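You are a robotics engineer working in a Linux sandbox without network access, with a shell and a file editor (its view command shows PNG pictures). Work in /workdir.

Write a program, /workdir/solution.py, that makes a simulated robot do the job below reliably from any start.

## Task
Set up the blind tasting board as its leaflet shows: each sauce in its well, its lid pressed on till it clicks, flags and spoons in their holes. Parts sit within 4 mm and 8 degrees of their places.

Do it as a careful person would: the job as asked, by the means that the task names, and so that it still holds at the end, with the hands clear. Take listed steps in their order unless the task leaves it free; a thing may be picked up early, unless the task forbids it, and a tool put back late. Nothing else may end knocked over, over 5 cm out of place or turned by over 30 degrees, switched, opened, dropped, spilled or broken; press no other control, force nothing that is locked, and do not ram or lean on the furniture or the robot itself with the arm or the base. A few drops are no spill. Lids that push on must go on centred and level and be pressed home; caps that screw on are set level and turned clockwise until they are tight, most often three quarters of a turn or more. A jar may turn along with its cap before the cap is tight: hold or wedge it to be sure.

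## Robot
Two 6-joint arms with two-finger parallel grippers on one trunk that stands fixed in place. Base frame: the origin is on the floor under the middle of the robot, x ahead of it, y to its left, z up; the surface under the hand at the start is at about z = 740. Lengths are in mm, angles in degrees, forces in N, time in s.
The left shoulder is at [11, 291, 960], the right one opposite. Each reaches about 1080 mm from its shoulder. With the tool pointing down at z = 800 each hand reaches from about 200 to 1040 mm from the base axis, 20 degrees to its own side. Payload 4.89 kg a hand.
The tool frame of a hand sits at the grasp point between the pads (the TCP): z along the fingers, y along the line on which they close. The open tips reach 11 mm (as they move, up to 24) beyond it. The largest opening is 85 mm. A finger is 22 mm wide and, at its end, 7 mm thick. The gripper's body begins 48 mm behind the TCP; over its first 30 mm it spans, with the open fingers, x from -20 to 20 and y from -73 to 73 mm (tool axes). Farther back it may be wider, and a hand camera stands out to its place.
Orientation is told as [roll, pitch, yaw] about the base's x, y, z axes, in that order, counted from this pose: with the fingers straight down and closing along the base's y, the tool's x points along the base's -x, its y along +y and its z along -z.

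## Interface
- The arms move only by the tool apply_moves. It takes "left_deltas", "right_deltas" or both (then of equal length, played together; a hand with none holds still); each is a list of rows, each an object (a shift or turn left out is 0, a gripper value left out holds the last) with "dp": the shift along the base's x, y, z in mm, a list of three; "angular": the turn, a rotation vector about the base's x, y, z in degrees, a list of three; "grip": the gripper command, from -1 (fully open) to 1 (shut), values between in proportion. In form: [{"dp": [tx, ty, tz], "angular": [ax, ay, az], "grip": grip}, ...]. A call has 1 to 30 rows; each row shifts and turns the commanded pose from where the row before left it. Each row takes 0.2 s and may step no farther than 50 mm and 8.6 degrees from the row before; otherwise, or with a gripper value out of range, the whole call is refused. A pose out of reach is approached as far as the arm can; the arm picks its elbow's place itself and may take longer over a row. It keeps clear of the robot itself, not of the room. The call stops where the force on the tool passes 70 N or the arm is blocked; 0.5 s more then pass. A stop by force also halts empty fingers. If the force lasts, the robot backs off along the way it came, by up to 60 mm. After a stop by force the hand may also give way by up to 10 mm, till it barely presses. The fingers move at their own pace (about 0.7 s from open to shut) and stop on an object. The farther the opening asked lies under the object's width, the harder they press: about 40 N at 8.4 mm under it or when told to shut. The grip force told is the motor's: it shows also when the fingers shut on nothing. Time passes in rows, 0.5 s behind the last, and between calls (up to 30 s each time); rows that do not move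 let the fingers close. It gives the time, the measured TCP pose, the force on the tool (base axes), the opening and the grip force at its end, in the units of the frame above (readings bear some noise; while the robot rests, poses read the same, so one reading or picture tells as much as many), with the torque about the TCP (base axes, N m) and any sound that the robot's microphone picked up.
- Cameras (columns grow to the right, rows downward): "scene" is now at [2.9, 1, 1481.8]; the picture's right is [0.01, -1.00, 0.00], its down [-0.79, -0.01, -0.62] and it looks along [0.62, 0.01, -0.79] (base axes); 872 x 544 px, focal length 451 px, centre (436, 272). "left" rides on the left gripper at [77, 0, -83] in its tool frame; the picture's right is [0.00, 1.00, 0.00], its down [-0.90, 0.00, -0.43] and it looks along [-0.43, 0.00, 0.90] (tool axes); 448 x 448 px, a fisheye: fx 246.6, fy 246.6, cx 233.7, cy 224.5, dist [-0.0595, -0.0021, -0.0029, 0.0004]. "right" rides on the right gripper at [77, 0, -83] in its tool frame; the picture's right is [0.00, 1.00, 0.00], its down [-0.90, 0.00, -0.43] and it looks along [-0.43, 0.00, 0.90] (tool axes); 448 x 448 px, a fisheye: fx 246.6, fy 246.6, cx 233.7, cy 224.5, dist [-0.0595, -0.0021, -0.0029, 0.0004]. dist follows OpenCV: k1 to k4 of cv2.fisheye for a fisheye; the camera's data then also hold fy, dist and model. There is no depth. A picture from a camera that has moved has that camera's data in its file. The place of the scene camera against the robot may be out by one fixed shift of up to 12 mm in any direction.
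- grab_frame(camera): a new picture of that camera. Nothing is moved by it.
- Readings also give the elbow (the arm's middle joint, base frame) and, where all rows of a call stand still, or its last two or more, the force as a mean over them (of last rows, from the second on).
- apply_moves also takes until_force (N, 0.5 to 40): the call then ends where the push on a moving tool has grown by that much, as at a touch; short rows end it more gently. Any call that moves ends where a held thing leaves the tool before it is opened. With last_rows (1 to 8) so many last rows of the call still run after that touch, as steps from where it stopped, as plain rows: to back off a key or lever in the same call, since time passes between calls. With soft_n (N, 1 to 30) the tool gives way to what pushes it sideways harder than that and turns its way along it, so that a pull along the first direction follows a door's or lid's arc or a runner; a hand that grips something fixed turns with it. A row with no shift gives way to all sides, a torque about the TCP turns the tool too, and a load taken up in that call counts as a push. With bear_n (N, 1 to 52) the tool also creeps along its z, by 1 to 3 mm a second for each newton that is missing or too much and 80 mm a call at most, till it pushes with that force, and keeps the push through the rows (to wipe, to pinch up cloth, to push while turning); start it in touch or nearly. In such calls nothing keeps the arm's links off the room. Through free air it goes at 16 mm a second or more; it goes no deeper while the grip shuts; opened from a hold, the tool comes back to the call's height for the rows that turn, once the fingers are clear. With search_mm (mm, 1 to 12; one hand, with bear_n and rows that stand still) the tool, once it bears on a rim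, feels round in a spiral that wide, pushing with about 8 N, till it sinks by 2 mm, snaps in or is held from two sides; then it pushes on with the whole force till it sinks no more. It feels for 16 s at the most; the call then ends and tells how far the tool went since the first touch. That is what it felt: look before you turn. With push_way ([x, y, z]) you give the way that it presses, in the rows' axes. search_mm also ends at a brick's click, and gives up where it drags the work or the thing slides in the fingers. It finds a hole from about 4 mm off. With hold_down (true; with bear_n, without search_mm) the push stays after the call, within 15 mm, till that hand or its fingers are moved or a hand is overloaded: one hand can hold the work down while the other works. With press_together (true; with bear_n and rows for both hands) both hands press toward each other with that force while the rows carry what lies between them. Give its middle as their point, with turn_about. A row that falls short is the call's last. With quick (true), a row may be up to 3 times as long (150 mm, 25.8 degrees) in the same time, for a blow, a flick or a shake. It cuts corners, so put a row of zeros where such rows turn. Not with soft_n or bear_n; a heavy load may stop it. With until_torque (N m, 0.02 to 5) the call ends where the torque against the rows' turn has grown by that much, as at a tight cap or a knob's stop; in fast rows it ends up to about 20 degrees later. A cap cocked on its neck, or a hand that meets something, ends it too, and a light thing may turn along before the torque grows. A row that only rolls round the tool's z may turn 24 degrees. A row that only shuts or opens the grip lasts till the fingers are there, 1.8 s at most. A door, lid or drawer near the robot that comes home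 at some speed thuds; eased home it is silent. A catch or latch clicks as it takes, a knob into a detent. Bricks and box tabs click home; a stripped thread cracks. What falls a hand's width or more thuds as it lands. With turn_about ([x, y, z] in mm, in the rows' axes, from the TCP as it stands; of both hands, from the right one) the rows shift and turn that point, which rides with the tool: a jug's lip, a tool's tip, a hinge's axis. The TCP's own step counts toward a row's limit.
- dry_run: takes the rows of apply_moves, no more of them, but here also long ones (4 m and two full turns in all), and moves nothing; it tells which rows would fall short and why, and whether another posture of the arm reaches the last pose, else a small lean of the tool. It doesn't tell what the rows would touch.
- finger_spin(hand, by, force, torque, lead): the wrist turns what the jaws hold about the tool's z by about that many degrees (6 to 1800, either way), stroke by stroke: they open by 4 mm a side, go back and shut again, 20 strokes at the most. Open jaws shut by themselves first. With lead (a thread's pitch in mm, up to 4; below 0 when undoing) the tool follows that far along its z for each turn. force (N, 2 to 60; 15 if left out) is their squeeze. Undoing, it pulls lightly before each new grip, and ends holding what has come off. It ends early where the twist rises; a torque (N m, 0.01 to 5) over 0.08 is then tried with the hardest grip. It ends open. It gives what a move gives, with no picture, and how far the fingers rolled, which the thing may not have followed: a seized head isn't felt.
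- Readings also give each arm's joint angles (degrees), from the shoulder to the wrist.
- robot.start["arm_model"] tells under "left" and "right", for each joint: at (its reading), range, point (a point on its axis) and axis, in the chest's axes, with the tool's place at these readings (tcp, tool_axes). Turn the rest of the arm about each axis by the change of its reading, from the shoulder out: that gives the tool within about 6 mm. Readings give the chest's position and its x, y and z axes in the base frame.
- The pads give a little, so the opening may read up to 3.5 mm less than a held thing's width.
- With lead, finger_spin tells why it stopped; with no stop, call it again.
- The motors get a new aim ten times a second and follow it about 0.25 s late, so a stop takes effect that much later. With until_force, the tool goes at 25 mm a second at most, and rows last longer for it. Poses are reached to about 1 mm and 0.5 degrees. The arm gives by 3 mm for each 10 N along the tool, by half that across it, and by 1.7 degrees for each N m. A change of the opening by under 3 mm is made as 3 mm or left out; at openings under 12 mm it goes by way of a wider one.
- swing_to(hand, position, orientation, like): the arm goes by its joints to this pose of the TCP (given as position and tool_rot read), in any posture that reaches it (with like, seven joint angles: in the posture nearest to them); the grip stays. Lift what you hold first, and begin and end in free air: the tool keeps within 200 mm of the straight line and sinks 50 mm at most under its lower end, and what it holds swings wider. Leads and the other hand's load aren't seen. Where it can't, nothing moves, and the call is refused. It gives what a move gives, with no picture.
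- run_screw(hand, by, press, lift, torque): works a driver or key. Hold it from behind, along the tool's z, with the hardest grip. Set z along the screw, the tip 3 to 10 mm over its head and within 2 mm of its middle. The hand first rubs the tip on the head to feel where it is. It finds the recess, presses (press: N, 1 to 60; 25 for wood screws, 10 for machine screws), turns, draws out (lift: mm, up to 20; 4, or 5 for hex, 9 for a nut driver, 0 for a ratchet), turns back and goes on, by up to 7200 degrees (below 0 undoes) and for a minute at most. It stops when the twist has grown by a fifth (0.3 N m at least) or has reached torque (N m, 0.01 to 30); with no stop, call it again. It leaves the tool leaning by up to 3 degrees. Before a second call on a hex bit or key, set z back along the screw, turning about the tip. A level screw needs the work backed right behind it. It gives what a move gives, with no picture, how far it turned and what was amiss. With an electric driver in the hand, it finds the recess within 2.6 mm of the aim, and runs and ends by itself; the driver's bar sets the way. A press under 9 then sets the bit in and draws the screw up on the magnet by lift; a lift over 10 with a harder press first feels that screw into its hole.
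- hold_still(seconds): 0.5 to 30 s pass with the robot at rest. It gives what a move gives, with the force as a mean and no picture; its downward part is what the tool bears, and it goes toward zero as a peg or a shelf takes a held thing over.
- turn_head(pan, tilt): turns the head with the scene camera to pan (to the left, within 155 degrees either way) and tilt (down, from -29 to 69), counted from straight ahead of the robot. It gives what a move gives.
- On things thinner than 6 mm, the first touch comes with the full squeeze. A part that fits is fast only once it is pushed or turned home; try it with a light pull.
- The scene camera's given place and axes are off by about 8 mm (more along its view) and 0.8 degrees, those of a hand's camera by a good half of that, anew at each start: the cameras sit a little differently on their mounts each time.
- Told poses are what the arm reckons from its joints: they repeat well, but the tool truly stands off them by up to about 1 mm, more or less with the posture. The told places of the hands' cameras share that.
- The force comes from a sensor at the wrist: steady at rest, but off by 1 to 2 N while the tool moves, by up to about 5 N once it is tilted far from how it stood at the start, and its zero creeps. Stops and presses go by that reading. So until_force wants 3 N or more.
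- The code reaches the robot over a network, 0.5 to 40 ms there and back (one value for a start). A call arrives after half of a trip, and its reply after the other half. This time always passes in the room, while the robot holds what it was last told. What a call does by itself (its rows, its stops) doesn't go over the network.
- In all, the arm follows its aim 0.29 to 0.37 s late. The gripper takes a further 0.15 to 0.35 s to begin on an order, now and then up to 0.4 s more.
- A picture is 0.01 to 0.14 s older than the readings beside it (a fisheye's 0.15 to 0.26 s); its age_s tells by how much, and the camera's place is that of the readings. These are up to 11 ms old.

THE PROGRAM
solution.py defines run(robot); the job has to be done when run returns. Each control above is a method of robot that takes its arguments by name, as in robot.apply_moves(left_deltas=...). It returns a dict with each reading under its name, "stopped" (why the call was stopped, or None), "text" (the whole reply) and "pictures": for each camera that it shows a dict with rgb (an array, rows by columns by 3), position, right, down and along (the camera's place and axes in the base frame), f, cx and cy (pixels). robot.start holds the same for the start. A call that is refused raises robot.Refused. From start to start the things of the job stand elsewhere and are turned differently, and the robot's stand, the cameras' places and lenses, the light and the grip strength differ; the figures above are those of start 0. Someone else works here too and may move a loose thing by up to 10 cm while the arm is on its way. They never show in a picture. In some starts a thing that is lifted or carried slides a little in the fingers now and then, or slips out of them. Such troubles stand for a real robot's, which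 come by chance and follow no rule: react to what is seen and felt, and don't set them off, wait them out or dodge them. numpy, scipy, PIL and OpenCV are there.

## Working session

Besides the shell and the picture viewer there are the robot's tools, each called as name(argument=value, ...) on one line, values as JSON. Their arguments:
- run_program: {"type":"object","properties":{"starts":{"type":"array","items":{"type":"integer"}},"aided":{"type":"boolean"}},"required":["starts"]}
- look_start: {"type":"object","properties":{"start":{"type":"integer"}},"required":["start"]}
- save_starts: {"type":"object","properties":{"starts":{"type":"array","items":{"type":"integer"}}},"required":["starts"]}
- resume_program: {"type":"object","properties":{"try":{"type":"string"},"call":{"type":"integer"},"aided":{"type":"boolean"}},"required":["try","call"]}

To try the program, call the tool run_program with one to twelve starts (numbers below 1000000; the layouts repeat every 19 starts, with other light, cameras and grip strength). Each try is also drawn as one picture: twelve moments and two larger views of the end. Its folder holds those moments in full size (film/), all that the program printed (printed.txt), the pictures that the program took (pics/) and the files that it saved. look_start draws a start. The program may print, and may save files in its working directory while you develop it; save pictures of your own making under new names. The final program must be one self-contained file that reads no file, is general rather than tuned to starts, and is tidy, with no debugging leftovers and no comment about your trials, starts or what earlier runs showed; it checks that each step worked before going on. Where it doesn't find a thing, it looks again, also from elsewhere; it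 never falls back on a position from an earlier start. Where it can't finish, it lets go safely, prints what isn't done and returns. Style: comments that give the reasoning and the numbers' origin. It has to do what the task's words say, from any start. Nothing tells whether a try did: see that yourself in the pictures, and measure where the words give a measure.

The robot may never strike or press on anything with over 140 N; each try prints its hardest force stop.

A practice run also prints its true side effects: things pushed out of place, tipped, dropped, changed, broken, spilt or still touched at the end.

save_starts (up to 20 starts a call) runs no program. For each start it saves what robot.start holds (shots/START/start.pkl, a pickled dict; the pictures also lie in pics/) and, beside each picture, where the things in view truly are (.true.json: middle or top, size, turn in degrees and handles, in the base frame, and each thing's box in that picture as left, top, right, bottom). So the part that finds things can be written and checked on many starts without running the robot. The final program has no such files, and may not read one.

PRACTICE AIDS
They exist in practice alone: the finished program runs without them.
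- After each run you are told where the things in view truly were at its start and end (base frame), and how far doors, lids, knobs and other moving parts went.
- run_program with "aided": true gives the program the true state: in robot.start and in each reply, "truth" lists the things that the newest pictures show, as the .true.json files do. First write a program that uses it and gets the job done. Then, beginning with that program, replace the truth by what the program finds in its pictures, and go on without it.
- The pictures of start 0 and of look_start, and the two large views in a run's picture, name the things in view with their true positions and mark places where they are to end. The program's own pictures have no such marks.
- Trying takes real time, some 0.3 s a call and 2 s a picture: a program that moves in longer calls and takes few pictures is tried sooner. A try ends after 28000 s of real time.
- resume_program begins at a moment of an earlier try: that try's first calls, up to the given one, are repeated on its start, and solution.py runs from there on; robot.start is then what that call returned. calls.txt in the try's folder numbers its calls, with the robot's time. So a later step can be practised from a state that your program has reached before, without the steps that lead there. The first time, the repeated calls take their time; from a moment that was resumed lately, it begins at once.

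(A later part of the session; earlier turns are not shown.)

```bash
cd /workdir/dev; cat src/f_parts.py
```

```text
# ---- The parts as solids ----

def prism(outline, *levels):
    return np.vstack([at_height(outline, z) for z in levels])


def disc(radius):
    return radius * SPOKES[::3]


def oblong(a0, a1, b0, b1):
    return np.array([(a0, b0), (a0, b1), (a1, b1), (a1, b0)], float)


class Shape:
    """A kind of part as convex pieces about its own axis z, from its foot up; fingers close on it along y."""

    def __init__(self, pieces, width, opening, squeeze, pinch, depth, slack):
        self.pieces, self.height = pieces, pieces[-1][:, 2].max()
        self.width, self.opening, self.squeeze = width, opening, squeeze
        self.pinch, self.depth, self.slack = pinch, depth, slack
        self.round = width > 20
        self.shade = 0.6 if self.round else 0.24


STEM = [prism(disc(2.6)[::2], z, z + 31) for z in (0, 31)]
BOWL = np.array([(11 * c, y, 92 + 16 * s) for c, s in SPOKES[::4] for y in (-2, 2)])
JAR = Shape([prism(disc(21), 0, 32), prism(disc(19), 32, JAR_HEIGHT)], 41.5, 58, 36, 25.5, 12, 8)
LID = Shape([prism(disc(LID_RADIUS), 0, LID_HEIGHT)], 45.5, 62, 39, 7, 17, 4)
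FLAG = Shape(STEM + [prism(oblong(-14, 14, -2.5, 2.5), 62, 84)], 4.8, 36, 0, 73, 12, 13)
SPOON = Shape([prism(disc(3.2)[::2], z, z + 39) for z in (0, 39)] + [BOWL], 4.5, 36, 0, 90, 12, 13)
SHAPES = {**dict.fromkeys(WELLS, JAR), "lid": LID, **dict.fromkeys(FLAG_HOLES, FLAG), "spoon": SPOON}


class Part:
    """A part's pose: the middle of its foot and its turn, in the base's axes or, while held, in the hand's."""

    def __init__(self, name, foot, turn=turned(0)):
        self.name, self.shape, self.foot, self.turn = name, SHAPES[name], np.array(foot, float), turn
        self.axes = turn.as_matrix()
        self.axis = self.axes[:, 2]
        self.top, self.middle = (self.foot + self.axis * self.shape.height * k for k in (1, 0.5))

    @classmethod
    def standing(cls, name, top):
        return cls(name, top - UP * SHAPES[name].height)

    @classmethod
    def about(cls, name, middle, turn):
        return cls(name, middle - turn.apply(UP) * SHAPES[name].height / 2, turn)

    @property
    def tilt(self):
        return np.degrees(np.arccos(self.axis[2].clip(-1, 1)))

    def solids(self):
        return [self.foot + piece @ self.axes.T for piece in self.shape.pieces]

    def points(self):
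        """Points that fill out the part."""
        random = np.random.default_rng(0)
        return np.vstack([random.dirichlet([1 / len(solid)] * len(solid), 150) @ solid for solid in self.solids()])

    def placed(self, frame):
        return Part(self.name, at_height(frame.world(self.foot[:2]), self.foot[2]), turned(frame.yaw) * self.turn)

    def flipped(self):
        return Part(self.name, self.top, self.turn * turned(0, 180))

    def near(self, other, distance, angle=15):
        return (self.name == other.name and np.linalg.norm(self.middle - other.middle) < distance
                and self.axis @ other.axis > np.cos(np.radians(angle)))


def paint(image, cells, value):
    """Fills the hull of these points, which are given as row and column."""
    cv2.fillConvexPoly(image, cv2.convexHull((cells[:, ::-1] * 16).astype(np.int32)), value, shift=4)


def grown(image, radius):
    size = 2 * round(radius) + 1
    return cv2.dilate(image, cv2.getStructuringElement(cv2.MORPH_ELLIPSE, (size, size)))


class Relief:
    """How high the known things stand, at and within a margin of each spot in the arms' reach."""
    CORNER, SIZE = np.array([100, -600]), np.array([900, 1300])

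    def __init__(self, solids, margin):
        z = np.full(self.SIZE, TABLE, np.float32)
        for solid in sorted(solids, key=lambda s: s[:, 2].max()):
            paint(z, solid[:, :2] - self.CORNER, solid[:, 2].max())
        self.z = grown(z, margin)

    def at(self, points):
        cells = np.round(points[..., :2] - self.CORNER).astype(int).clip(0, self.SIZE - 1)
        return self.z[cells[..., 0], cells[..., 1]]

    def overlap(self, points):
        """How far these points would have to rise to clear everything."""
        return (self.at(points) - points[..., 2]).max()


class Change:
    """Where two pictures from the same viewpoint differ, drawn on the level of the board's top, a millimetre a cell.

    A cell is 1 where something new shows, -1 where nothing does, and 0 where the pictures can't tell."""

    def __init__(self, before, after, centre, half, moved, standing, shade):
        self.eye, self.corner = after.position, centre - half
        plans = [Plan(view, Frame(*centre, 0), half, BOARD_TOP, 1.0) for view in (before, after)]
        old, new = (np.log(cv2.GaussianBlur(plan.rgb, (0, 0), 0.7) + 20) for plan in plans)
        clear = after.shows(at_height(plans[1].xy, BOARD_TOP))
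        step = new - self.aligned(old, new, clear)
        step -= np.median(step[clear], 0) if clear.any() else 0
        light = step.mean(-1)
        strength = np.maximum(np.ptp(step, axis=-1) / 0.13, np.maximum(light / 0.16, -light / shade))
        self.cells = (2 * (strength - 1)).clip(-1, 1).astype(np.float32)
        self.cells[(self.cells < 0) & self.covered(standing, 0)] = 0
        self.cells[self.covered(moved, 8) | ~clear] = 0

    @staticmethod
    def aligned(old, new, clear):
        """The old picture, shifted by the millimetre or so by which the two camera poses disagree."""
        weight = clear.astype(np.float32)
        edges = [cv2.Laplacian(cv2.GaussianBlur(p.mean(-1), (0, 0), 1.5), -1) * weight for p in (old, new)]
        match = cv2.matchTemplate(edges[0], edges[1][3:-3, 3:-3], cv2.TM_CCORR)
        i, j = np.unravel_index(cv2.resize(match, None, fx=5, fy=5, interpolation=cv2.INTER_CUBIC).argmax(), (35, 35))
        shift = np.float32([[1, 0, (17 - j) / 5], [0, 1, (17 - i) / 5]])
        return cv2.warpAffine(old, shift, old.shape[1::-1], borderMode=cv2.BORDER_REPLICATE)

    def scale(self, z):
        return (self.eye[2] - BOARD_TOP) / (self.eye[2] - z)

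    def cell_of(self, points):
        return self.eye[:2] - self.corner + (points[:, :2] - self.eye[:2]) * self.scale(points[:, 2:])

    def covered(self, solids, margin):
        mask = np.zeros(self.cells.shape, np.uint8)
        for solid in solids:
            paint(mask, self.cell_of(solid), 1)
        return grown(mask, margin) > 0

    def within(self, solids):
        """The cells that these solids would hide."""
        cells = [self.cell_of(solid) for solid in solids]
        every = np.vstack(cells)
        low, high = every.min(0).astype(int).clip(0), (every.max(0).astype(int) + 2).clip(0)
        window = self.cells[low[0]:high[0], low[1]:high[1]]
        mask = np.zeros(np.maximum(window.shape, 1), np.uint8)
        for piece in cells:
            paint(mask, piece - low, 1)
        return window[mask > 0] if window.size else np.zeros(0)


def agreement(part, changes):
    solids = part.solids()
    sunk = max(TABLE - 1 - min(solid[:, 2].min() for solid in solids), 0)
    return sum(change.within(solids).sum() for change in changes) - 100 * sunk


def confirmed(part, changes, views, share):
    """Whether so many pictures show something new within the part's outline, filling that share of it."""
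    cells = [change.within(part.solids()) for change in changes]
    new, old, total = np.array([(np.sum(c > 0), np.sum(c < 0), len(c)) for c in cells]).T
    return np.sum(new > 80) >= views and new.sum() > max(0.12 * total.sum(), share * (new + old).sum())


def settle_pose(part, changes, spread, steps, free=1):
    """Shifts and turns the part by ever smaller random steps, keeping those that fit the pictures better."""
    random, best = np.random.default_rng(0), agreement(part, changes)
    lever = np.array([0.4 * part.shape.height] * 2 + [8])
    for size in np.geomspace(spread, 0.4, steps):
        step = random.normal(0, size, 6) * (random.random(6) < 0.5) * free
        spin = step[3:] / 20 if part.shape.round else part.turn.apply(step[3:] / lever)
        trial = Part.about(part.name, part.middle + step[:3], Rotation.from_rotvec(spin) * part.turn)
        score = agreement(trial, changes)
        if score >= best:
            part, best = trial, score
    return part


def stands(stick, changes):
    """Whether a flag or spoon has newly come to stand there."""
    seen = settle_pose(stick, changes, 1.5, 150)
    return confirmed(seen, changes, 1, 0.25) and seen.near(stick, 12, 25)


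def leans_both_ways(stick, changes):
    pivot = stick.foot + UP * HOLE_DEPTH / 2

    def fit(lean):
        tip = Rotation.from_rotvec(stick.turn.apply([*lean, 0]), degrees=True)
        return agreement(Part(stick.name, pivot + tip.apply(stick.foot - pivot), tip * stick.turn), changes)

    return min(abs(max(np.mgrid[-5:5.1:0.5, -5:5.1:0.5].reshape(2, -1).T, key=fit))) > 1.6


def new_blobs(changes, relief):
    """The clusters of points in space at which the pictures agree on something new, the strongest first."""
    size = changes[0].cells.shape
    xy = changes[0].corner + np.moveaxis(np.mgrid[:size[0]:2, :size[1]:2], 0, -1)
    levels = np.arange(TABLE + 2, TABLE + 112, 3)
    votes = np.zeros((len(levels), *xy.shape[:2]), np.float32)
    for change in changes:
        cells = grown(change.cells, 1)
        for k, z in enumerate(levels):
            at = change.cell_of(at_height(xy, z).reshape(-1, 3)).reshape(xy.shape).astype(np.float32)
            votes[k] += cv2.remap(cells, at[..., 1], at[..., 0], cv2.INTER_LINEAR)
    votes *= levels[:, None, None] > relief.at(xy) - 2
    labels, count = ndimage.label(votes > max(1.5, 0.55 * votes.max()), np.ones((3, 3, 3)))
    weights = ndimage.sum_labels(votes, labels, range(1, count + 1))
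    blobs = [np.nonzero(labels == k + 1) for k in np.argsort(-weights)[:3] if weights[k] > 0.15 * weights.max()]
    return [at_height(xy[i, j], levels[k]) for k, i, j in blobs if len(k) > 20]


def swings(stick):
    """The stick with its stem swung in all directions about its head, which is the easier end to find."""
    head = stick.foot + stick.axis * stick.shape.pinch
    for x, y in np.mgrid[-60:61:5, -60:61:5].reshape(2, -1).T:
        turn = stick.turn * Rotation.from_rotvec([x, y, 0], degrees=True)
        yield Part(stick.name, head - turn.apply(UP) * stick.shape.pinch, turn)


def fit_fallen(name, changes, relief):
    """The pose in which the part best accounts for what is new in the pictures, or None."""
    guesses = []
    for blob in new_blobs(changes, relief):
        middle = blob.mean(0)
        if SHAPES[name].round:
            turns = [turned(0)] + [turned(yaw, lean) for yaw in range(0, 360, 60) for lean in (35, 80)]
            guesses += [Part.about(name, middle, turn) for turn in turns]
        else:
            way = np.linalg.svd(blob - middle, full_matrices=False)[2][0]
            for axis in (way, -way):
                turn = turned(np.degrees(np.arctan2(axis[1], axis[0])), np.degrees(np.arccos(axis[2])))
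                guesses += [Part.about(name, middle - axis * back, turn * turned(spin))
                            for back in (0, 20) for spin in (30, 90, 150)]
    for best, spread, steps in ((len(guesses), 8, 150), (5, 5, 500), (3, 3, 500), (1, 1.5, 300)):
        if guesses and best == 3 and not SHAPES[name].round:
            guesses = [max(swings(guess), key=lambda part: agreement(part, changes)) for guess in guesses[:best]]
        guesses = [settle_pose(guess, changes, spread, steps) for guess in guesses[:best]]
        guesses.sort(key=lambda part: -agreement(part, changes))
    if not guesses or not confirmed(guesses[0], changes, 2, 0.45):
        return None
    part = guesses[0]
    lean, yaw = 90 * round(part.tilt / 90), np.degrees(np.arctan2(part.axis[1], part.axis[0]))
    level = settle_pose(Part.about(name, part.middle, turned(yaw, lean)), changes, 3, 300, np.array([1, 1, 1, 0, 0, 1]))
    lies_flat = part.shape is LID and abs(level.middle[2] - LID_HEIGHT / 2 - relief.at(level.middle)) < 5
    return level if part.shape.round and abs(part.tilt - lean) < (30 if lies_flat else 17) else part


def facing(views, part, radius, height, side):
    """Colours on a circle about the part's axis, where the surface, which faces that way, is turned to a camera."""
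    out = at_height(SPOKES, 0) @ part.axes.T
    points = part.foot + radius * out + height * part.axis
    normals = side[0] * out + side[1] * part.axis
    colours = [np.zeros((0, 3))]
    for view in views:
        sight = view.position - points
        seen = (normals * sight).sum(1) > 0.3 * np.linalg.norm(sight, axis=1)
        colours.append(view.sample(points[None])[0][seen & view.shows(points)])
    return np.vstack(colours)


def right_way_round(part, views):
    """A jar's or lid's outline is the same both ways round: the pale neck, or the flat top, tells which end is which."""
    part = part.flipped() if part.shape.round and part.axis[2] < 0 else part
    if part.shape is JAR:
        if part.tilt < 20 and any(top_near(view, part.name, part.top, 6) is not None for view in views):
            return part

        def neck(jar):
            colours = np.vstack([facing(views, jar, 19, 37, (1, 0)), facing(views, jar, 18, JAR_HEIGHT, (0, 1))])
            return np.median(pallor(colours)) if len(colours) else 0
        return max(part, part.flipped(), key=neck)
    return part.flipped() if part.shape is LID and hollow(views, part) else part


def hollow(views, lid):
    """Whether the lid shows its inside: that has a ring 6 to 30 % darker than floor and rim, the top less than 3 %."""
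    points = lid.top + at_height(SPOKES[:, None] * np.arange(2, 25)[:, None], 0) @ lid.axes.T
    dips = []
    for view in views:
        sight = view.position - lid.top
        if view.shows(lid.top) and sight @ lid.axis > 0.6 * np.linalg.norm(sight):
            light = view.sample(points).mean(-1) + 1
            inward, outward = np.maximum.accumulate(light, 1), np.maximum.accumulate(light[:, ::-1], 1)[:, ::-1]
            dips.append(np.median((1 - light / np.minimum(inward, outward)).max(1)))
    return bool(dips) and np.median(dips) > 0.055
```

```bash
cd /workdir/dev; cat src/b_arm.py src/e_scene.py; cat ed.py
```

```text
NEAR_REACH, FAR_REACH = 300.0, 860.0
TOUCH = 3.5
HOVER, LOOKOUT = TABLE + 190, TABLE + 260


class Setback(Exception):
    """A step did not come off and has to be tried anew."""


def tip_reach(gap):
    return 24 - 13 * (gap / 85) ** 3


@cache
def hand_points(gap):
    """Points that fill out the fingers, knuckles, body and camera, from the TCP, with the hand at yaw 0."""
    half, tip = gap / 2, -tip_reach(gap)
    boxes = [((-11, 11), (half, half + 7), (tip, tip + 6)), ((-11, 11), (half, half + 13), (tip + 6, tip + 41)),
             ((-20, 20), (half, half + 31), (tip + 41, 46)), ((-20, 20), (0, 55), (46, 58)),
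             ((-20, 20), (55, 70), (58, 75)), ((-42, 42), (0, 42), (80, 140)), ((-98, -60), (0, 19), (78, 110))]
    sides = [np.stack(np.meshgrid(*(np.linspace(*span, n) for span, n in zip(spans, (6, 4, 3)))), -1) for spans in boxes]
    points = np.vstack([side.reshape(-1, 3) for side in sides])
    return np.vstack([points, points * [1, -1, 1]])


def tilt_and_yaw(turn):
    """A turn as a yaw followed by a tilt about a level axis. Blending these never takes the wrist the far way round."""
    _, _, z, w = turn.as_quat()
    yaw = (np.degrees(2 * np.arctan2(z, w)) + 180) % 360 - 180
    return np.array([*(turn * turned(-yaw)).as_rotvec(degrees=True)[:2], yaw])


class Arm:
    def __init__(self, robot, side):
        self.robot, self.side, self.reading = robot, side, robot.start
        self.pivot = np.add(robot.start["arm_model"][side]["point"][0], robot.start["chest position"])[:2]
        self.outward = np.sign(self.pivot[1])
        self.mount, self.white = np.zeros(6), np.full(3, 200.0)
        self.calibrated = self.parked = self.clicked = False
        self.held = self.opening = self.backdrop = None

    @property
    def position(self):
        return np.array(self.reading[self.side + "_position"], float)

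    @property
    def turn(self):
        return Rotation.from_euler("xyz", self.reading[self.side + "_tool_rot"], degrees=True)

    @property
    def gap(self):
        return self.reading[self.side + "_finger_gap"]

    @property
    def lift_force(self):
        return self.reading[self.side + "_force"][2]

    @property
    def load(self):
        """The held part, in the base's axes."""
        return Part(self.held.name, self.point(self.held.foot), self.turn * self.held.turn)

    @property
    def lean(self):
        """How far the hand has to lean for the held part to be upright."""
        return -np.degrees(np.arctan2(self.held.axis[0], self.held.axis[2]))

    def outline(self):
        """Points that fill out the hand and its load, in the hand's axes."""
        return np.vstack([hand_points(self.held.shape.width), *self.held.solids()])

    def point(self, offset):
        return self.position + self.turn.apply(offset)

    def offset(self, point):
        return self.turn.inv().apply(point - self.position)

    def distance(self, xy):
        return np.linalg.norm(xy[:2] - self.pivot)

    def within_reach(self, xy):
        return self.pivot + (xy[:2] - self.pivot) * np.clip(self.distance(xy), NEAR_REACH, FAR_REACH) / self.distance(xy)

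    def play(self, rows, **options):
        self.reading = self.robot.apply_moves(**{self.side + "_deltas": rows}, **options)
        self.parked = False
        self.clicked |= any(sound in str(self.reading.get("heard")) for sound in ("snap", "click"))
        if self.held and (self.gap < self.held.shape.width - 2.8 or "left the tool" in str(self.reading["stopped"])):
            self.let_go()
            raise Setback("it slipped out of the fingers")
        return not self.reading["stopped"]

    def look(self):
        for _ in range(3):
            before = self.position
            self.play([{}])
            if np.linalg.norm(self.position - before) < 0.4:
                break
        return View(self.robot.grab_frame(camera=self.side)["pictures"][self.side], self.mount, self.white)

    def grip(self, gap):
        if gap != self.opening:
            self.opening = gap
            self.play([{"grip": float(np.clip(1 - gap / 42.6, -1, 1))}])

    def take(self, held, widest):
        self.grip(held.shape.squeeze)
        if not held.shape.width - 2.5 < self.gap < widest:
            self.grip(self.gap + 14)
            raise Setback("the fingers did not close on it")
        self.held = held

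    def let_go(self):
        self.held = None
        self.grip(self.gap + 14)

    def path(self, position, turn, step):
        start, ends = self.position, [tilt_and_yaw(t) for t in (self.turn, turn)]
        n = int(max(np.linalg.norm(position - start) / step, np.linalg.norm(ends[1] - ends[0]) / 7.5)) + 1
        path, angles = np.linspace(start, position, n + 1), np.linspace(*ends, n + 1)
        out = path[:, :2] - self.pivot
        r = np.linalg.norm(out, axis=1)
        path[:, :2] = self.pivot + out * (np.maximum(r, min(r[0], r[-1], NEAR_REACH + 30)) / r)[:, None]
        tilts, yaws = (Rotation.from_rotvec(angles * part, degrees=True) for part in (1 - UP, UP))
        return path, tilts * yaws

    def follow(self, path, turns, **options):
        spins = (turns[1:] * turns[:-1].inv()).as_rotvec(degrees=True)
        rows = [{"dp": d.tolist(), "angular": s.tolist()} for d, s in zip(np.diff(path, axis=0), spins)]
        return all(self.play(rows[k:k + 30], **options) for k in range(0, len(rows), 30))

    def go(self, position, turn=None, step=35, **options):
        return self.follow(*self.path(np.array(position, float), self.turn if turn is None else turn, step), **options)

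    def move(self, position, turn=None, step=35):
        for _ in range(2):
            if not self.go(position, turn, step):
                raise Setback("the arm was stopped: " + self.reading["stopped"])
            if np.linalg.norm(self.position - position) < 4:
                return
        raise Setback("the arm fell short")

    def rise(self, z, step=35):
        if self.position[2] < z - 2:
            self.move([*self.position[:2], z], step=step)

    def travel(self, position, turn, height):
        height = max(height, position[2])
        self.rise(min(height, HOVER))
        self.move([*position[:2], height], turn)
        if height > position[2] + 2:
            self.move(position)

    def feel(self, position, step=4, force=TOUCH):
        """Goes straight there; False if it touches something on the way."""
        return self.go(position, step=step, until_force=force)

    def lower(self, z, step=4, force=TOUCH):
        return self.feel([*self.position[:2], z], step, force)

    def centre(self, offset, xy, tolerance=0.35):
        for _ in range(5):
            error = xy[:2] - self.point(offset)[:2]
            if np.linalg.norm(error) < tolerance:
                return
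            self.go(self.position + [*error, 0])

    def can_reach(self, positions, turn):
        rows = [{"dp": d.tolist()} for d in np.diff([self.position, *positions], axis=0)]
        rows[0]["angular"] = (turn * self.turn.inv()).as_rotvec(degrees=True).tolist()
        return "fall short" not in self.robot.dry_run(**{self.side + "_deltas": rows})["text"]

    def back_off(self, distance):
        self.go(self.point(UP * distance), step=15)

    def park(self):
        if not self.parked:
            self.travel([*self.pivot + [270, 200 * self.outward], 1030], turned(0), 1030)
            self.parked = True


# ---- What is known of the scene ----

def solids_of(parts):
    return [solid for part in parts for solid in part.solids()]


class Scene:
    """What is known of the things on the table. Parts in the rack and on the board are kept in their frames."""

    def __init__(self):
        self.board = self.rack = None
        self.loose, self.done = [], []
        self.racked = [Part(name, [*slot, RACK_FLOOR], turned(90)) for slot in RACK_SLOTS for name in ("white", "spoon")]
        self.rack_read = False

    def parts(self):
        return self.loose + [p.placed(self.rack) for p in self.racked] + [p.placed(self.board) for p in self.done]

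    def standing(self):
        """The solids of the rack and of all known parts."""
        return [prism(self.rack.world(oblong(*RACK_OUTLINE)), TABLE, RACK_TOP)] + solids_of(self.parts())

    def solids(self):
        return [prism(self.board.world(oblong(*BOARD_OUTLINE)), TABLE, BOARD_TOP)] + self.standing()

    def forget(self, part):
        self.loose = [p for p in self.loose if np.linalg.norm(p.middle[:2] - part.middle[:2]) > 30]

    def note_parts(self, view):
        """Enters the jars and lids that this picture shows standing on the table, and gives them."""
        height = view.position[2] - TABLE
        frame = Frame(*view.position[:2] + 0.1 * height * unit(self.board.yaw), self.board.yaw)
        seated = [part.name for part in self.done if part.shape is JAR]
        parts = [Part.standing(name, top) for name, top in find_parts(view, frame, (0.65 * height, 0.85 * height))
                 if name not in seated and not box(self.board.local(top), BOARD_OUTLINE)]
        for part in parts:
            self.forget(part)
            self.loose = [p for p in self.loose if p.name != part.name or p.shape is LID] + [part]
        return parts

    def read_rack(self, view):
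        """Tells the flags by their colours; the two slots without a plate at that height hold the spoons."""
        seen = [plate_colour(view, self.rack, slot) for slot in RACK_SLOTS]
        names = [*FLAG_COLOURS, "spoon", "spoon"]
        cost = [[colour_distance(colour, FLAG_COLOURS.get(name, NO_FLAG)) for colour in seen] for name in names]
        order = linear_sum_assignment(cost)[1]
        self.rack_read = all(row[k] < 0.55 for row, k in zip(cost[:len(FLAG_COLOURS)], order))
        if self.rack_read:
            self.racked = [Part(name, [*RACK_SLOTS[k], RACK_FLOOR], turned(90)) for name, k in zip(names, order)]


def differing(one, other):
    """The solids that are in only one of the two lists."""
    def missing(these, those):
        return [a for a in these if not any(a.shape == b.shape and (abs(a - b) < (5, 5, 1)).all() for b in those)]
    return missing(one, other) + missing(other, one)


class Grip:
    """A way to take a part: the hand is spun about the part's axis and leant away from it.

    Without a station the pads close where they usually do; with one, that far over the part's foot."""

    def __init__(self, part, spin, lean, station=None, opening=None):
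        shape, askew = part.shape, abs((lean + 180) % 360 - 180)
        self.part, self.turn, self.opening = part, part.turn * turned(spin, lean), opening or shape.opening
        self.way = self.turn.apply(UP)
        self.widest = 31 if (station or 0) >= shape.pinch else shape.width + 4.5
        self.ready = station is None and askew < 31
        self.passable = askew > 74 and (shape.round or (station or np.inf) < 46)
        self.sound = askew < 51 if station is None and not shape.round else shape.round or askew > 39
        if station is None and shape.round:
            station = shape.pinch + 9 * np.sin(np.radians(askew)) if askew < 51 else shape.height / 2
        self.tcp = part.foot + part.axis * (station or shape.pinch) + self.way * shape.depth

    def shift(self, by):
        self.part, self.tcp = Part(self.part.name, self.part.foot + by, self.part.turn), self.tcp + by

    def held(self, tcp):
        """The part in the axes of a hand that has closed on it with its TCP there."""
        inverse = self.turn.inv()
        return Part(self.part.name, inverse.apply(self.part.foot - tcp) * [1, 0, 1], inverse * self.part.turn)

    def like(self, other):
        return np.linalg.norm(self.tcp - other.tcp) < 12 and (self.turn * other.turn.inv()).magnitude() < 0.4


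def grips_on(part, steepest):
    """The grips on this part for which the hand tilts by no more than that."""
    shape, up = part.shape, part.axes[2]
    spins = np.degrees(np.arctan2(up[1], up[0])) + np.arange(0, 360, 15)
    if shape.round:
        holds = [(spin, None, None) for spin in spins]
    else:
        faces = [(spin, None, None) for spin in (0, 180)]
        edges = [(spin, shape.pinch + out, opening) for spin in (90, 270) for out, opening in ((0, 44), (7, 38))]
        holds = faces + edges + [(spin, station, 17) for spin in spins for station in range(1, shape.pinch - 21, 6)]
    for spin, station, opening in holds:
        upright = np.degrees(np.arctan2(up[:2] @ unit(spin), up[2]))
        for lean in upright + np.arange(-45, 46, 15):
            grip = Grip(part, spin, lean, station, opening)
            *tilt, yaw = tilt_and_yaw(grip.turn)
            if grip.sound and np.hypot(*tilt) <= steepest + 1 and abs(yaw) < 106:
                yield grip


def ranked_grips(part, solids, steepest, things):
    """The grips that keep clear of the known things, each with a cost; things maps what else is seen near the part."""
    tight, wide = Relief(solids, 2), Relief(solids, 8)
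    for grip in grips_on(part, steepest):
        hand = np.vstack([hand_points(grip.opening), hand_points(part.shape.width)])
        points = grip.tcp + grip.turn.apply(hand)
        back = max(tight.overlap(points), 0) / grip.way[2]
        sweep = points + grip.way * (back + np.array([0.5, 20, 45, 80, 115]))[:, None, None]
        if back > part.shape.slack or tight.overlap(sweep) > 0:
            continue
        *tilt, yaw = tilt_and_yaw(grip.turn)
        cost = (0 if grip.ready else 20 if grip.passable else 60) + 0.7 * np.hypot(*tilt) + abs(yaw) / 30
        cost += back + np.clip(wide.overlap(sweep), 0, 20)
        if not part.shape.round and grip.passable:
            cost += np.linalg.norm(grip.tcp - grip.way * part.shape.depth - part.foot - 35 * part.axis) / 5
        if things is not None:
            cells = np.round((points[:, :2] - part.foot[:2]) / 2 + 65).astype(int).clip(0, 130)
            cost += 0.15 * things[cells[:, 0], cells[:, 1]] @ np.exp((TABLE - points[:, 2]) / 50)
        yield cost, grip
def sub(f,*pairs):
    p='/workdir/dev/src/'+f; s=open(p).read()
    for a,b in pairs:
        assert s.count(a)==1,(f,a,s.count(a)); s=s.replace(a,b)
    open(p,'w').write(s)
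def between(f,a,b,new):
    p='/workdir/dev/src/'+f; s=open(p).read()
    assert s.count(a)==1,(f,a,s.count(a)); i=s.index(a); j=s.index(b,i+1) if b else len(s)
    open(p,'w').write(s[:i]+new+s[j:])
```

```bash
cd /workdir/dev; cat src/g_sight.py src/h_job.py
```

```text
VIEWPOINTS = {"right": [(10, -200), (170, -200), (170, -30)], "left": [(10, 140), (170, 140), (10, -30)]}
LOOKOUTS = [(170, -90), (170, -280), (10, -280), (10, -30), (170, 30), (170, 230), (10, 230),
            (90, -380), (90, -180), (-60, -160), (-60, 110), (90, 130), (90, 330)]
Backdrop = namedtuple("Backdrop", "board views solids")


class Observer:
    """Moves the empty hands about to keep the scene up to date. One arm works at a time, the other is parked."""

    def __init__(self, robot):
        self.robot, self.scene = robot, Scene()
        self.arms = [Arm(robot, "right"), Arm(robot, "left")]
        self.arm = None

    def other(self, arm):
        return self.arms[arm is self.arms[0]]

    def use(self, arm):
        self.other(arm).park()
        self.arm = arm
        return arm

    def arm_for(self, source, *targets):
        def effort(arm):
            far = max(arm.distance(p) for p in (source, *targets))
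            return arm.distance(source) + 10 * max(far - FAR_REACH + 30, 0) - 120 * (arm is self.arm)
        return self.use(min(self.arms, key=effort))

    def view_from(self, xy, z, yaw):
        arm = self.arm
        arm.travel([*arm.within_reach(xy), z], turned(yaw), max(z, min(arm.position[2], LOOKOUT)))
        return arm.look()

    def views_of(self, xy, z):
        """Pictures from over a spot and then from beside it: the lamp's glare can hide a sauce from one place."""
        for aside in ((0, 0), (0, 45), (0, -45)):
            yield self.view_from(xy[:2] + aside, z, self.scene.board.yaw)

    def find_board(self):
        picture = self.robot.start["pictures"]["scene"]
        for head in ((0, 52), (25, 52), (-25, 52), (0, 40), (0, 65), None):
            self.scene.board = find_board(View(picture), (550, 0), (350, 450), range(-40, 41, 2))
            if self.scene.board:
                return
            if head:
                for arm in self.arms:
                    arm.park()
                self.robot.turn_head(pan=head[0], tilt=head[1])
                picture = self.robot.grab_frame(camera="scene")["pictures"]["scene"]
        raise Setback("the board is not to be seen")

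    def calibrate(self, arm):
        self.use(arm).grip(85)
        board, side = self.scene.board, arm.outward
        poses = [(20, -30, LOOKOUT, 0), (20, 100 * side - 30, 900, 0), (0, -30, 900, 90 * side),
                 (20, -100 * side - 30, 900, 0), (0, -30, 900, -90 * side)]
        views = [self.view_from(board.world(p[:2]), p[2], board.yaw + p[3]) for p in poses]
        self.scene.board = find_board(views[0], board.xy, (110, 110), board.yaw + np.arange(-20, 21, 2)) or board
        fit = fit_mount([v.picture for v in views], self.scene.board, arm.mount)
        if not fit:
            raise Setback("the hand camera does not show the board well")
        arm.mount, self.scene.board = fit
        arm.white = np.median([stripe_white(View(v.picture, arm.mount), self.scene.board) for v in views], 0)
        arm.calibrated = True
        note("calibrated", arm.side, arm.mount, self.scene.board.xy, self.scene.board.yaw, arm.white)

    def get_bearings(self):
        if not self.scene.board:
            self.find_board()
        for arm in self.arms:
            if not arm.calibrated:
                self.calibrate(arm)
        self.find_rack()
        for arm in (self.arm, self.other(self.arm)):
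            self.renew_backdrop(arm)

    def sight_board(self, view):
        """Brings the board's pose up to date; False if this picture didn't do and the hand went elsewhere for it."""
        arm, known = self.arm, self.scene.board
        board = at_once = fit_board(view, known)
        if not board:
            arm.rise(min(arm.position[2] + 90, LOOKOUT))
            board = fit_board(arm.look(), known)
            note("board from higher up", bool(board))
        if not board:
            view = self.view_from(known.world((20, -30)), LOOKOUT, known.yaw)
            rough = find_board(view, known.xy, (120, 120), known.yaw + np.arange(-30, 31, 2))
            board = rough and fit_board(view, align_board(view, rough, 10))
            note("board found anew", board and (board.xy, board.yaw))
        if not board:
            raise Setback("the board is not to be seen")
        self.scene.board = board
        return bool(at_once)

    def lookouts(self, near):
        board = self.scene.board
        for ab in sorted(LOOKOUTS, key=lambda ab: np.linalg.norm(board.world(ab) - [60, 0] - near[:2])):
            self.arm_for(board.world(ab)).grip(85)
            view = self.view_from(board.world(ab), LOOKOUT, board.yaw)
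            self.scene.note_parts(view)
            yield view

    def whereabouts(self, name, near):
        views = self.lookouts(near)
        while not (known := [part for part in self.scene.loose if part.name == name]):
            if not next(views, None):
                raise Setback("it is not to be seen")
        return min(known, key=lambda part: np.linalg.norm(part.foot - near))

    def find_rack(self):
        scene = self.scene
        near = scene.rack.xy if scene.rack else scene.board.world((150, -30))
        for view in self.lookouts(near):
            rough = find_rack(view, Frame(*near, scene.board.yaw), (130, 170))
            rack = rough and fit_rack(view, rough)
            if rack:
                scene.rack = rack
                note("rack", rack.xy, rack.yaw)
                return
        raise Setback("the rack is not to be seen")

    def sight_rack(self):
        """Looks at the rack from the front: where it stands and, the first time, which slot holds what."""
        scene = self.scene
        for back, lost in ((-25, False), (-5, False), (-25, True)):
            if lost:
                self.find_rack()
            if not self.arm or self.arm.distance(scene.rack.xy) > FAR_REACH:
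                self.arm_for(scene.rack.xy)
            self.arm.grip(85)
            view = self.view_from(scene.rack.world((back, 0)), TABLE + 210, scene.rack.yaw)
            rack = fit_rack(view, scene.rack)
            if rack:
                note("rack", back, rack.xy - scene.rack.xy, rack.yaw - scene.rack.yaw)
                scene.rack = rack
                if not scene.rack_read:
                    scene.read_rack(view)
                if scene.rack_read:
                    return
        raise Setback("the rack is not seen well")

    def look_over(self, arm, board):
        self.use(arm).grip(85)
        views = [self.view_from(board.world(ab), LOOKOUT, board.yaw) for ab in VIEWPOINTS[arm.side]]
        for view in views:
            self.scene.note_parts(view)
        return views

    def renew_backdrop(self, arm):
        """Keeps pictures of how things stand, against which a part shows up wherever it may fall."""
        if not arm.backdrop or differing(arm.backdrop.solids, self.scene.solids()):
            views = self.look_over(arm, self.scene.board)
            arm.backdrop = Backdrop(self.scene.board, views, self.scene.solids())

    def changes(self, arm, views, shape, unsteady=()):
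        centre, half = np.round(self.scene.board.world((50, -30))), np.array([270, 400])
        moved = differing(arm.backdrop.solids, self.scene.solids()) + solids_of(unsteady)
        return [Change(old, new, centre, half, moved, self.scene.standing(), shape.shade)
                for old, new in zip(arm.backdrop.views, views)]

    def locate(self, name, wary):
        """The pose of a part that has gone astray, or None if it can be picked up in the usual way."""
        scene, known = self.scene, list(self.scene.loose)
        views = {arm: self.look_over(arm, arm.backdrop.board) for arm in (self.arm, self.other(self.arm))}
        upright = [p for p in scene.loose if p.name == name and (p.shape is JAR or not any(p.near(k, 10) for k in known))]
        if upright and SHAPES[name] is JAR and not wary:
            note("upright", upright[0].middle)
            return None
        scene.loose = [p for p in scene.loose if p not in upright]
        every_view = sum(views.values(), [])
        for lid in upright:
            if hollow(every_view, lid):
                keep("locate", name, self, views, lid.flipped(), upright)
                return lid.flipped()
        sticks = [p for p in scene.parts() if not p.shape.round]
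        changes = [change for arm in views for change in self.changes(arm, views[arm], SHAPES[name], sticks)]
        part = fit_fallen(name, changes, Relief(scene.solids(), 0))
        part = part and right_way_round(part, every_view)
        keep("locate", name, self, views, part, upright)
        if part and not any(p.near(part, 7 if wary else 20) for p in upright):
            return part
        scene.loose += upright
        return None


STAND_OFF = 115
FREE_SPOTS = sorted(((a, b) for a in (-135, -70, 0, 70) for b in range(-330, 271, 30)),
                    key=lambda ab: np.hypot(3 * (ab[0] + 35), ab[1] + 30))


class Job(Observer):
    def __init__(self, robot):
        super().__init__(robot)
        self.astray = self.wary = False
        self.tried, self.slot, self.girth = [], None, None
        self.todo, self.jolted = [], []

    def choose_grip(self, part, steepest, things=None):
        """The best grip on the part that the working arm can reach, or None."""
        arm = self.arm
        choices = [(cost + 25 * sum(map(grip.like, self.tried)), grip)
                   for cost, grip in ranked_grips(part, self.scene.solids(), steepest, things)
                   if 275 < arm.distance(grip.tcp + 240 * grip.way) < FAR_REACH + 20]
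        for cost, grip in sorted(choices, key=lambda choice: choice[0])[:25]:
            above = grip.tcp + STAND_OFF * grip.way
            if arm.can_reach([at_height(above, HOVER), above, grip.tcp], grip.turn):
                note("grip", arm.side, "cost", cost, "ready", grip.ready, "passable", grip.passable, tilt_and_yaw(grip.turn), grip.held(grip.tcp).foot, len(choices))
                return grip
        return None

    def approach(self, grip):
        self.tried.append(grip)
        self.arm.grip(grip.opening)
        self.arm.travel(grip.tcp + STAND_OFF * grip.way, grip.turn, HOVER)

    def take(self, grip):
        """Feels its way in from the stand-off and closes on the part."""
        arm, shape = self.arm, grip.part.shape
        self.astray = True
        if not arm.feel(grip.tcp, step=6):
            note("touch", (arm.position - grip.tcp) @ grip.way)
            if (arm.position - grip.tcp) @ grip.way > shape.slack + 3:
                raise Setback("the hand touched something beside it")
            arm.back_off(0.7 + tip_reach(shape.width) - tip_reach(grip.opening))
        arm.take(grip.held(arm.position), grip.widest)

    def sight_load(self, view):
        """Where the top of the held jar or lid shows, taken to be at its known height, with its radius; or None."""
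        load = self.arm.load
        fits = [fit_top(view, load.top + self.arm.turn.apply([x, 0, 0]), load.name) for x in (0, -7, 7, -14, 14, -21)]
        centre, radius, seen = max(fits, key=lambda fit: fit[2] + 0.12 * (fit is fits[0]))
        note("load", centre - load.top, radius, seen)
        return (centre, radius) if seen > 0.6 else None

    def shift_load(self, top):
        arm = self.arm
        arm.held = Part(arm.held.name, arm.held.foot + arm.offset(top) - arm.held.top, arm.held.turn)

    def pick_round(self, place):
        scene = self.scene
        part = self.whereabouts(place.name, place.foot)
        arm = self.arm_for(part.foot, place.foot)
        if not self.astray:
            self.renew_backdrop(arm)
        arm.grip(part.shape.opening)
        scene.forget(part)
        for view in self.views_of(part.foot, HOVER):
            if seen := [p for p in scene.note_parts(view) if p.near(part, 15)]:
                break
        else:
            raise Setback("it is no longer where it was")
        part = seen[0]
        scene.forget(part)
        for either in self.arms:
            either.backdrop.solids.extend(part.solids())
        grip = self.choose_grip(part, 30, clutter(view, part.foot[:2]))
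        if not grip:
            raise Setback("it is out of reach")
        self.approach(grip)
        top = top_near(arm.look(), part.name, part.top, 4)
        if top is None:
            raise Setback("it is no longer where it was")
        grip.shift(top - part.top)
        self.take(grip)
        top, self.girth = self.sight_load(arm.look()) or (arm.load.top, None)
        self.shift_load(top)

    def facing_stick(self, stick, askew=0):
        return Grip(stick, 90 + 90 * self.arm.outward + askew, 0)

    def pinch(self, stick):
        """Closes on the plate or bowl of a standing stick. It may have spun in its hole, so later tries come askew."""
        grip = self.facing_stick(stick, (0, 0, 30, -30)[len(self.tried) % 4])
        self.approach(grip)
        self.take(grip)
        return grip

    def pick_stick(self, place):
        scene = self.scene
        if not scene.rack_read:
            self.sight_rack()
        stick = next((p for p in scene.racked if p.name == place.name), None)
        if not stick:
            raise Setback("it is not to be seen")
        arm = self.arm_for(stick.placed(scene.rack).foot, place.foot)
        if not self.astray:
            self.renew_backdrop(arm)
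        self.sight_rack()
        self.use(arm)
        scene.racked.remove(stick)
        self.slot, self.astray = stick, True
        grip = self.pinch(stick.placed(scene.rack))
        try:
            arm.rise(arm.position[2] + 30, step=6)
            arm.rise(arm.position[2] + 36)
        except Setback:
            scene.racked.insert(0, stick)
            self.astray = False
            raise
        hole = Frame(*grip.part.foot[:2], scene.rack.yaw)
        shift = hole_offset(arm.look(), hole, RACK_TOP)
        note("picked", place.name, "hole", shift, arm.held.foot, arm.gap)
        if shift is not None:
            offset = grip.turn.inv().apply(at_height(hole.world(shift) - hole.xy, 0))
            arm.held = Part(place.name, arm.held.foot + [offset[0], 0, 0], arm.held.turn)

    def carry(self, xy, turn):
        """Takes the TCP over xy, no higher than the load needs to clear what stands on the way."""
        arm = self.arm
        relief, outline = Relief(self.scene.solids(), 8), arm.outline()
        path, turns = arm.path(at_height(xy, arm.position[2]), turn, 12)
        swept = [at_height(position, 0) + turn.apply(outline) for position, turn in zip(path, turns)]
        need = np.array([max(relief.overlap(points), BOARD_TOP - points[:, 2].min()) + 12 for points in swept])
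        need[0] = max(need[0], arm.position[2])
        apart = abs(np.subtract.outer(range(len(need)), range(len(need))))
        path[:, 2] = (need - 18 * (apart - 1).clip(0)).max(1)
        arm.rise(path[0, 2], step=10)
        guard = {"until_force": 12} if len(self.tried) > 1 else {}
        if not (arm.follow(path, turns, **guard) and arm.go(at_height(xy, need[-1]), turn, 15, **guard)):
            raise Setback("the load touched something on the way")
        arm.move(at_height(xy, need[-1]), turn)

    def insert(self, goal):
        """Brings the load to its place on the board, feels it home and lets go."""
        arm, shape = self.arm, goal.shape
        for again in (False, True):
            place = goal.placed(self.scene.board)
            turn = turned(self.scene.board.yaw - (0 if shape.round else 90 * arm.outward), arm.lean)
            self.carry(place.foot - turn.apply(arm.held.foot), turn)
            view = arm.look()
            if again or self.sight_board(view):
                break
        if shape.round and self.girth and (seen := self.sight_load(view)):
            if np.linalg.norm(seen[0] - arm.load.top) > 2:
                self.shift_load(view.position + (seen[0] - view.position) * self.girth / seen[1])
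                note("slid to", arm.held.foot)
        self.seat(goal.placed(self.scene.board))

    def seat(self, place):
        arm, shape = self.arm, place.shape
        depth = WELL_DEPTH if shape is JAR else HOLE_DEPTH
        home = place.foot[2] - arm.turn.apply(arm.held.foot)[2]
        arm.centre(arm.held.foot, place.foot)
        arm.lower(home - 8, step=1.5)
        note("lowered", arm.position[2] - home, "aim", arm.load.foot[:2] - place.foot[:2])
        if shape is not LID:
            for width in (5, 10):
                if arm.position[2] > home + (2.5 if width == 5 else 0.7 * depth):
                    start = arm.position
                    arm.play([{}] * 3, bear_n=8, search_mm=width)
                    note("searched", arm.position - start, arm.reading[arm.side + "_force"])
                    arm.play([{}] * 2, soft_n=2)
                    if not shape.round and arm.position[2] < home + 5:
                        arm.go([*start[:2], home + 4], step=3)
                    arm.lower(home - 8, step=2, force=5 if shape.round else TOUCH)
            if arm.position[2] > home + 0.7 * depth:
                raise Setback("it does not go into its place")
        arm.let_go()
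        arm.back_off(30)

    def stand_up(self, spoon):
        """Nudges a spoon upright: the fingers close in to a millimetre from its bowl's edges, then from its faces."""
        arm = self.arm
        for askew, opening, cage in ((90 * arm.outward, 42, 24), (0, 24, 7)):
            grip = self.facing_stick(spoon, askew)
            arm.grip(opening)
            arm.travel(grip.tcp + UP * 40, grip.turn, grip.tcp[2] + 40)
            if arm.feel(grip.tcp + UP * 10):
                arm.centre(-UP * 20, spoon.foot)
                arm.grip(cage)
                note("cage", arm.gap)
                arm.grip(opening)
            arm.back_off(30)

    def press_lid(self, place):
        """Presses on the lid's middle with the shut fingertips, harder step by step, till it clicks."""
        arm = self.arm
        above = place.top + UP * (tip_reach(0) + 12)
        arm.grip(0)
        arm.travel(above, arm.turn, TABLE + 150)
        idle = arm.lift_force
        arm.lower(above[2] - 16, step=1.5)
        note("press from", arm.position[2] - 24 - LID_ON_JAR)
        for _ in range(14):
            if arm.clicked or arm.lift_force - idle > 52:
                break
            arm.play([{"dp": [0, 0, -1.25]}] * 2)
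        note("   pressed", arm.position[2] - 24 - LID_ON_JAR, arm.lift_force - idle, arm.clicked)
        arm.back_off(30)

    def finish(self, goal):
        """Checks that the part is in its place, presses a lid home, and enters it as done."""
        arm, scene = self.arm, self.scene
        if goal.shape.round:
            for view in self.views_of(goal.placed(scene.board).foot, TABLE + 150):
                self.sight_board(view)
                place = goal.placed(scene.board)
                top = top_near(view, goal.name, place.top, 3 if goal.shape is JAR else 4.5)
                note("seen", top is not None and top - place.top)
                if top is not None:
                    break
            else:
                return False
            if goal.shape is LID:
                self.press_lid(place)
                if not any(a.clicked for a in self.arms):
                    return False
            scene.done.append(Part(goal.name, at_height(scene.board.local(top), goal.foot[2])))
        else:
            place = goal.placed(scene.board)
            for nudges_left in (3, 2, 1, 0):
                views = self.look_over(arm, arm.backdrop.board)
                changes = self.changes(arm, views, goal.shape)
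                keep("stands", place.name, self, {arm: views}, place, stands(place, changes))
                if not stands(place, changes):
                    return False
                if not (nudges_left and goal.shape is SPOON and leans_both_ways(place, changes)):
                    break
                self.stand_up(place)
            scene.done.append(goal)
            arm.backdrop = Backdrop(arm.backdrop.board, views, scene.solids())
        return True
```

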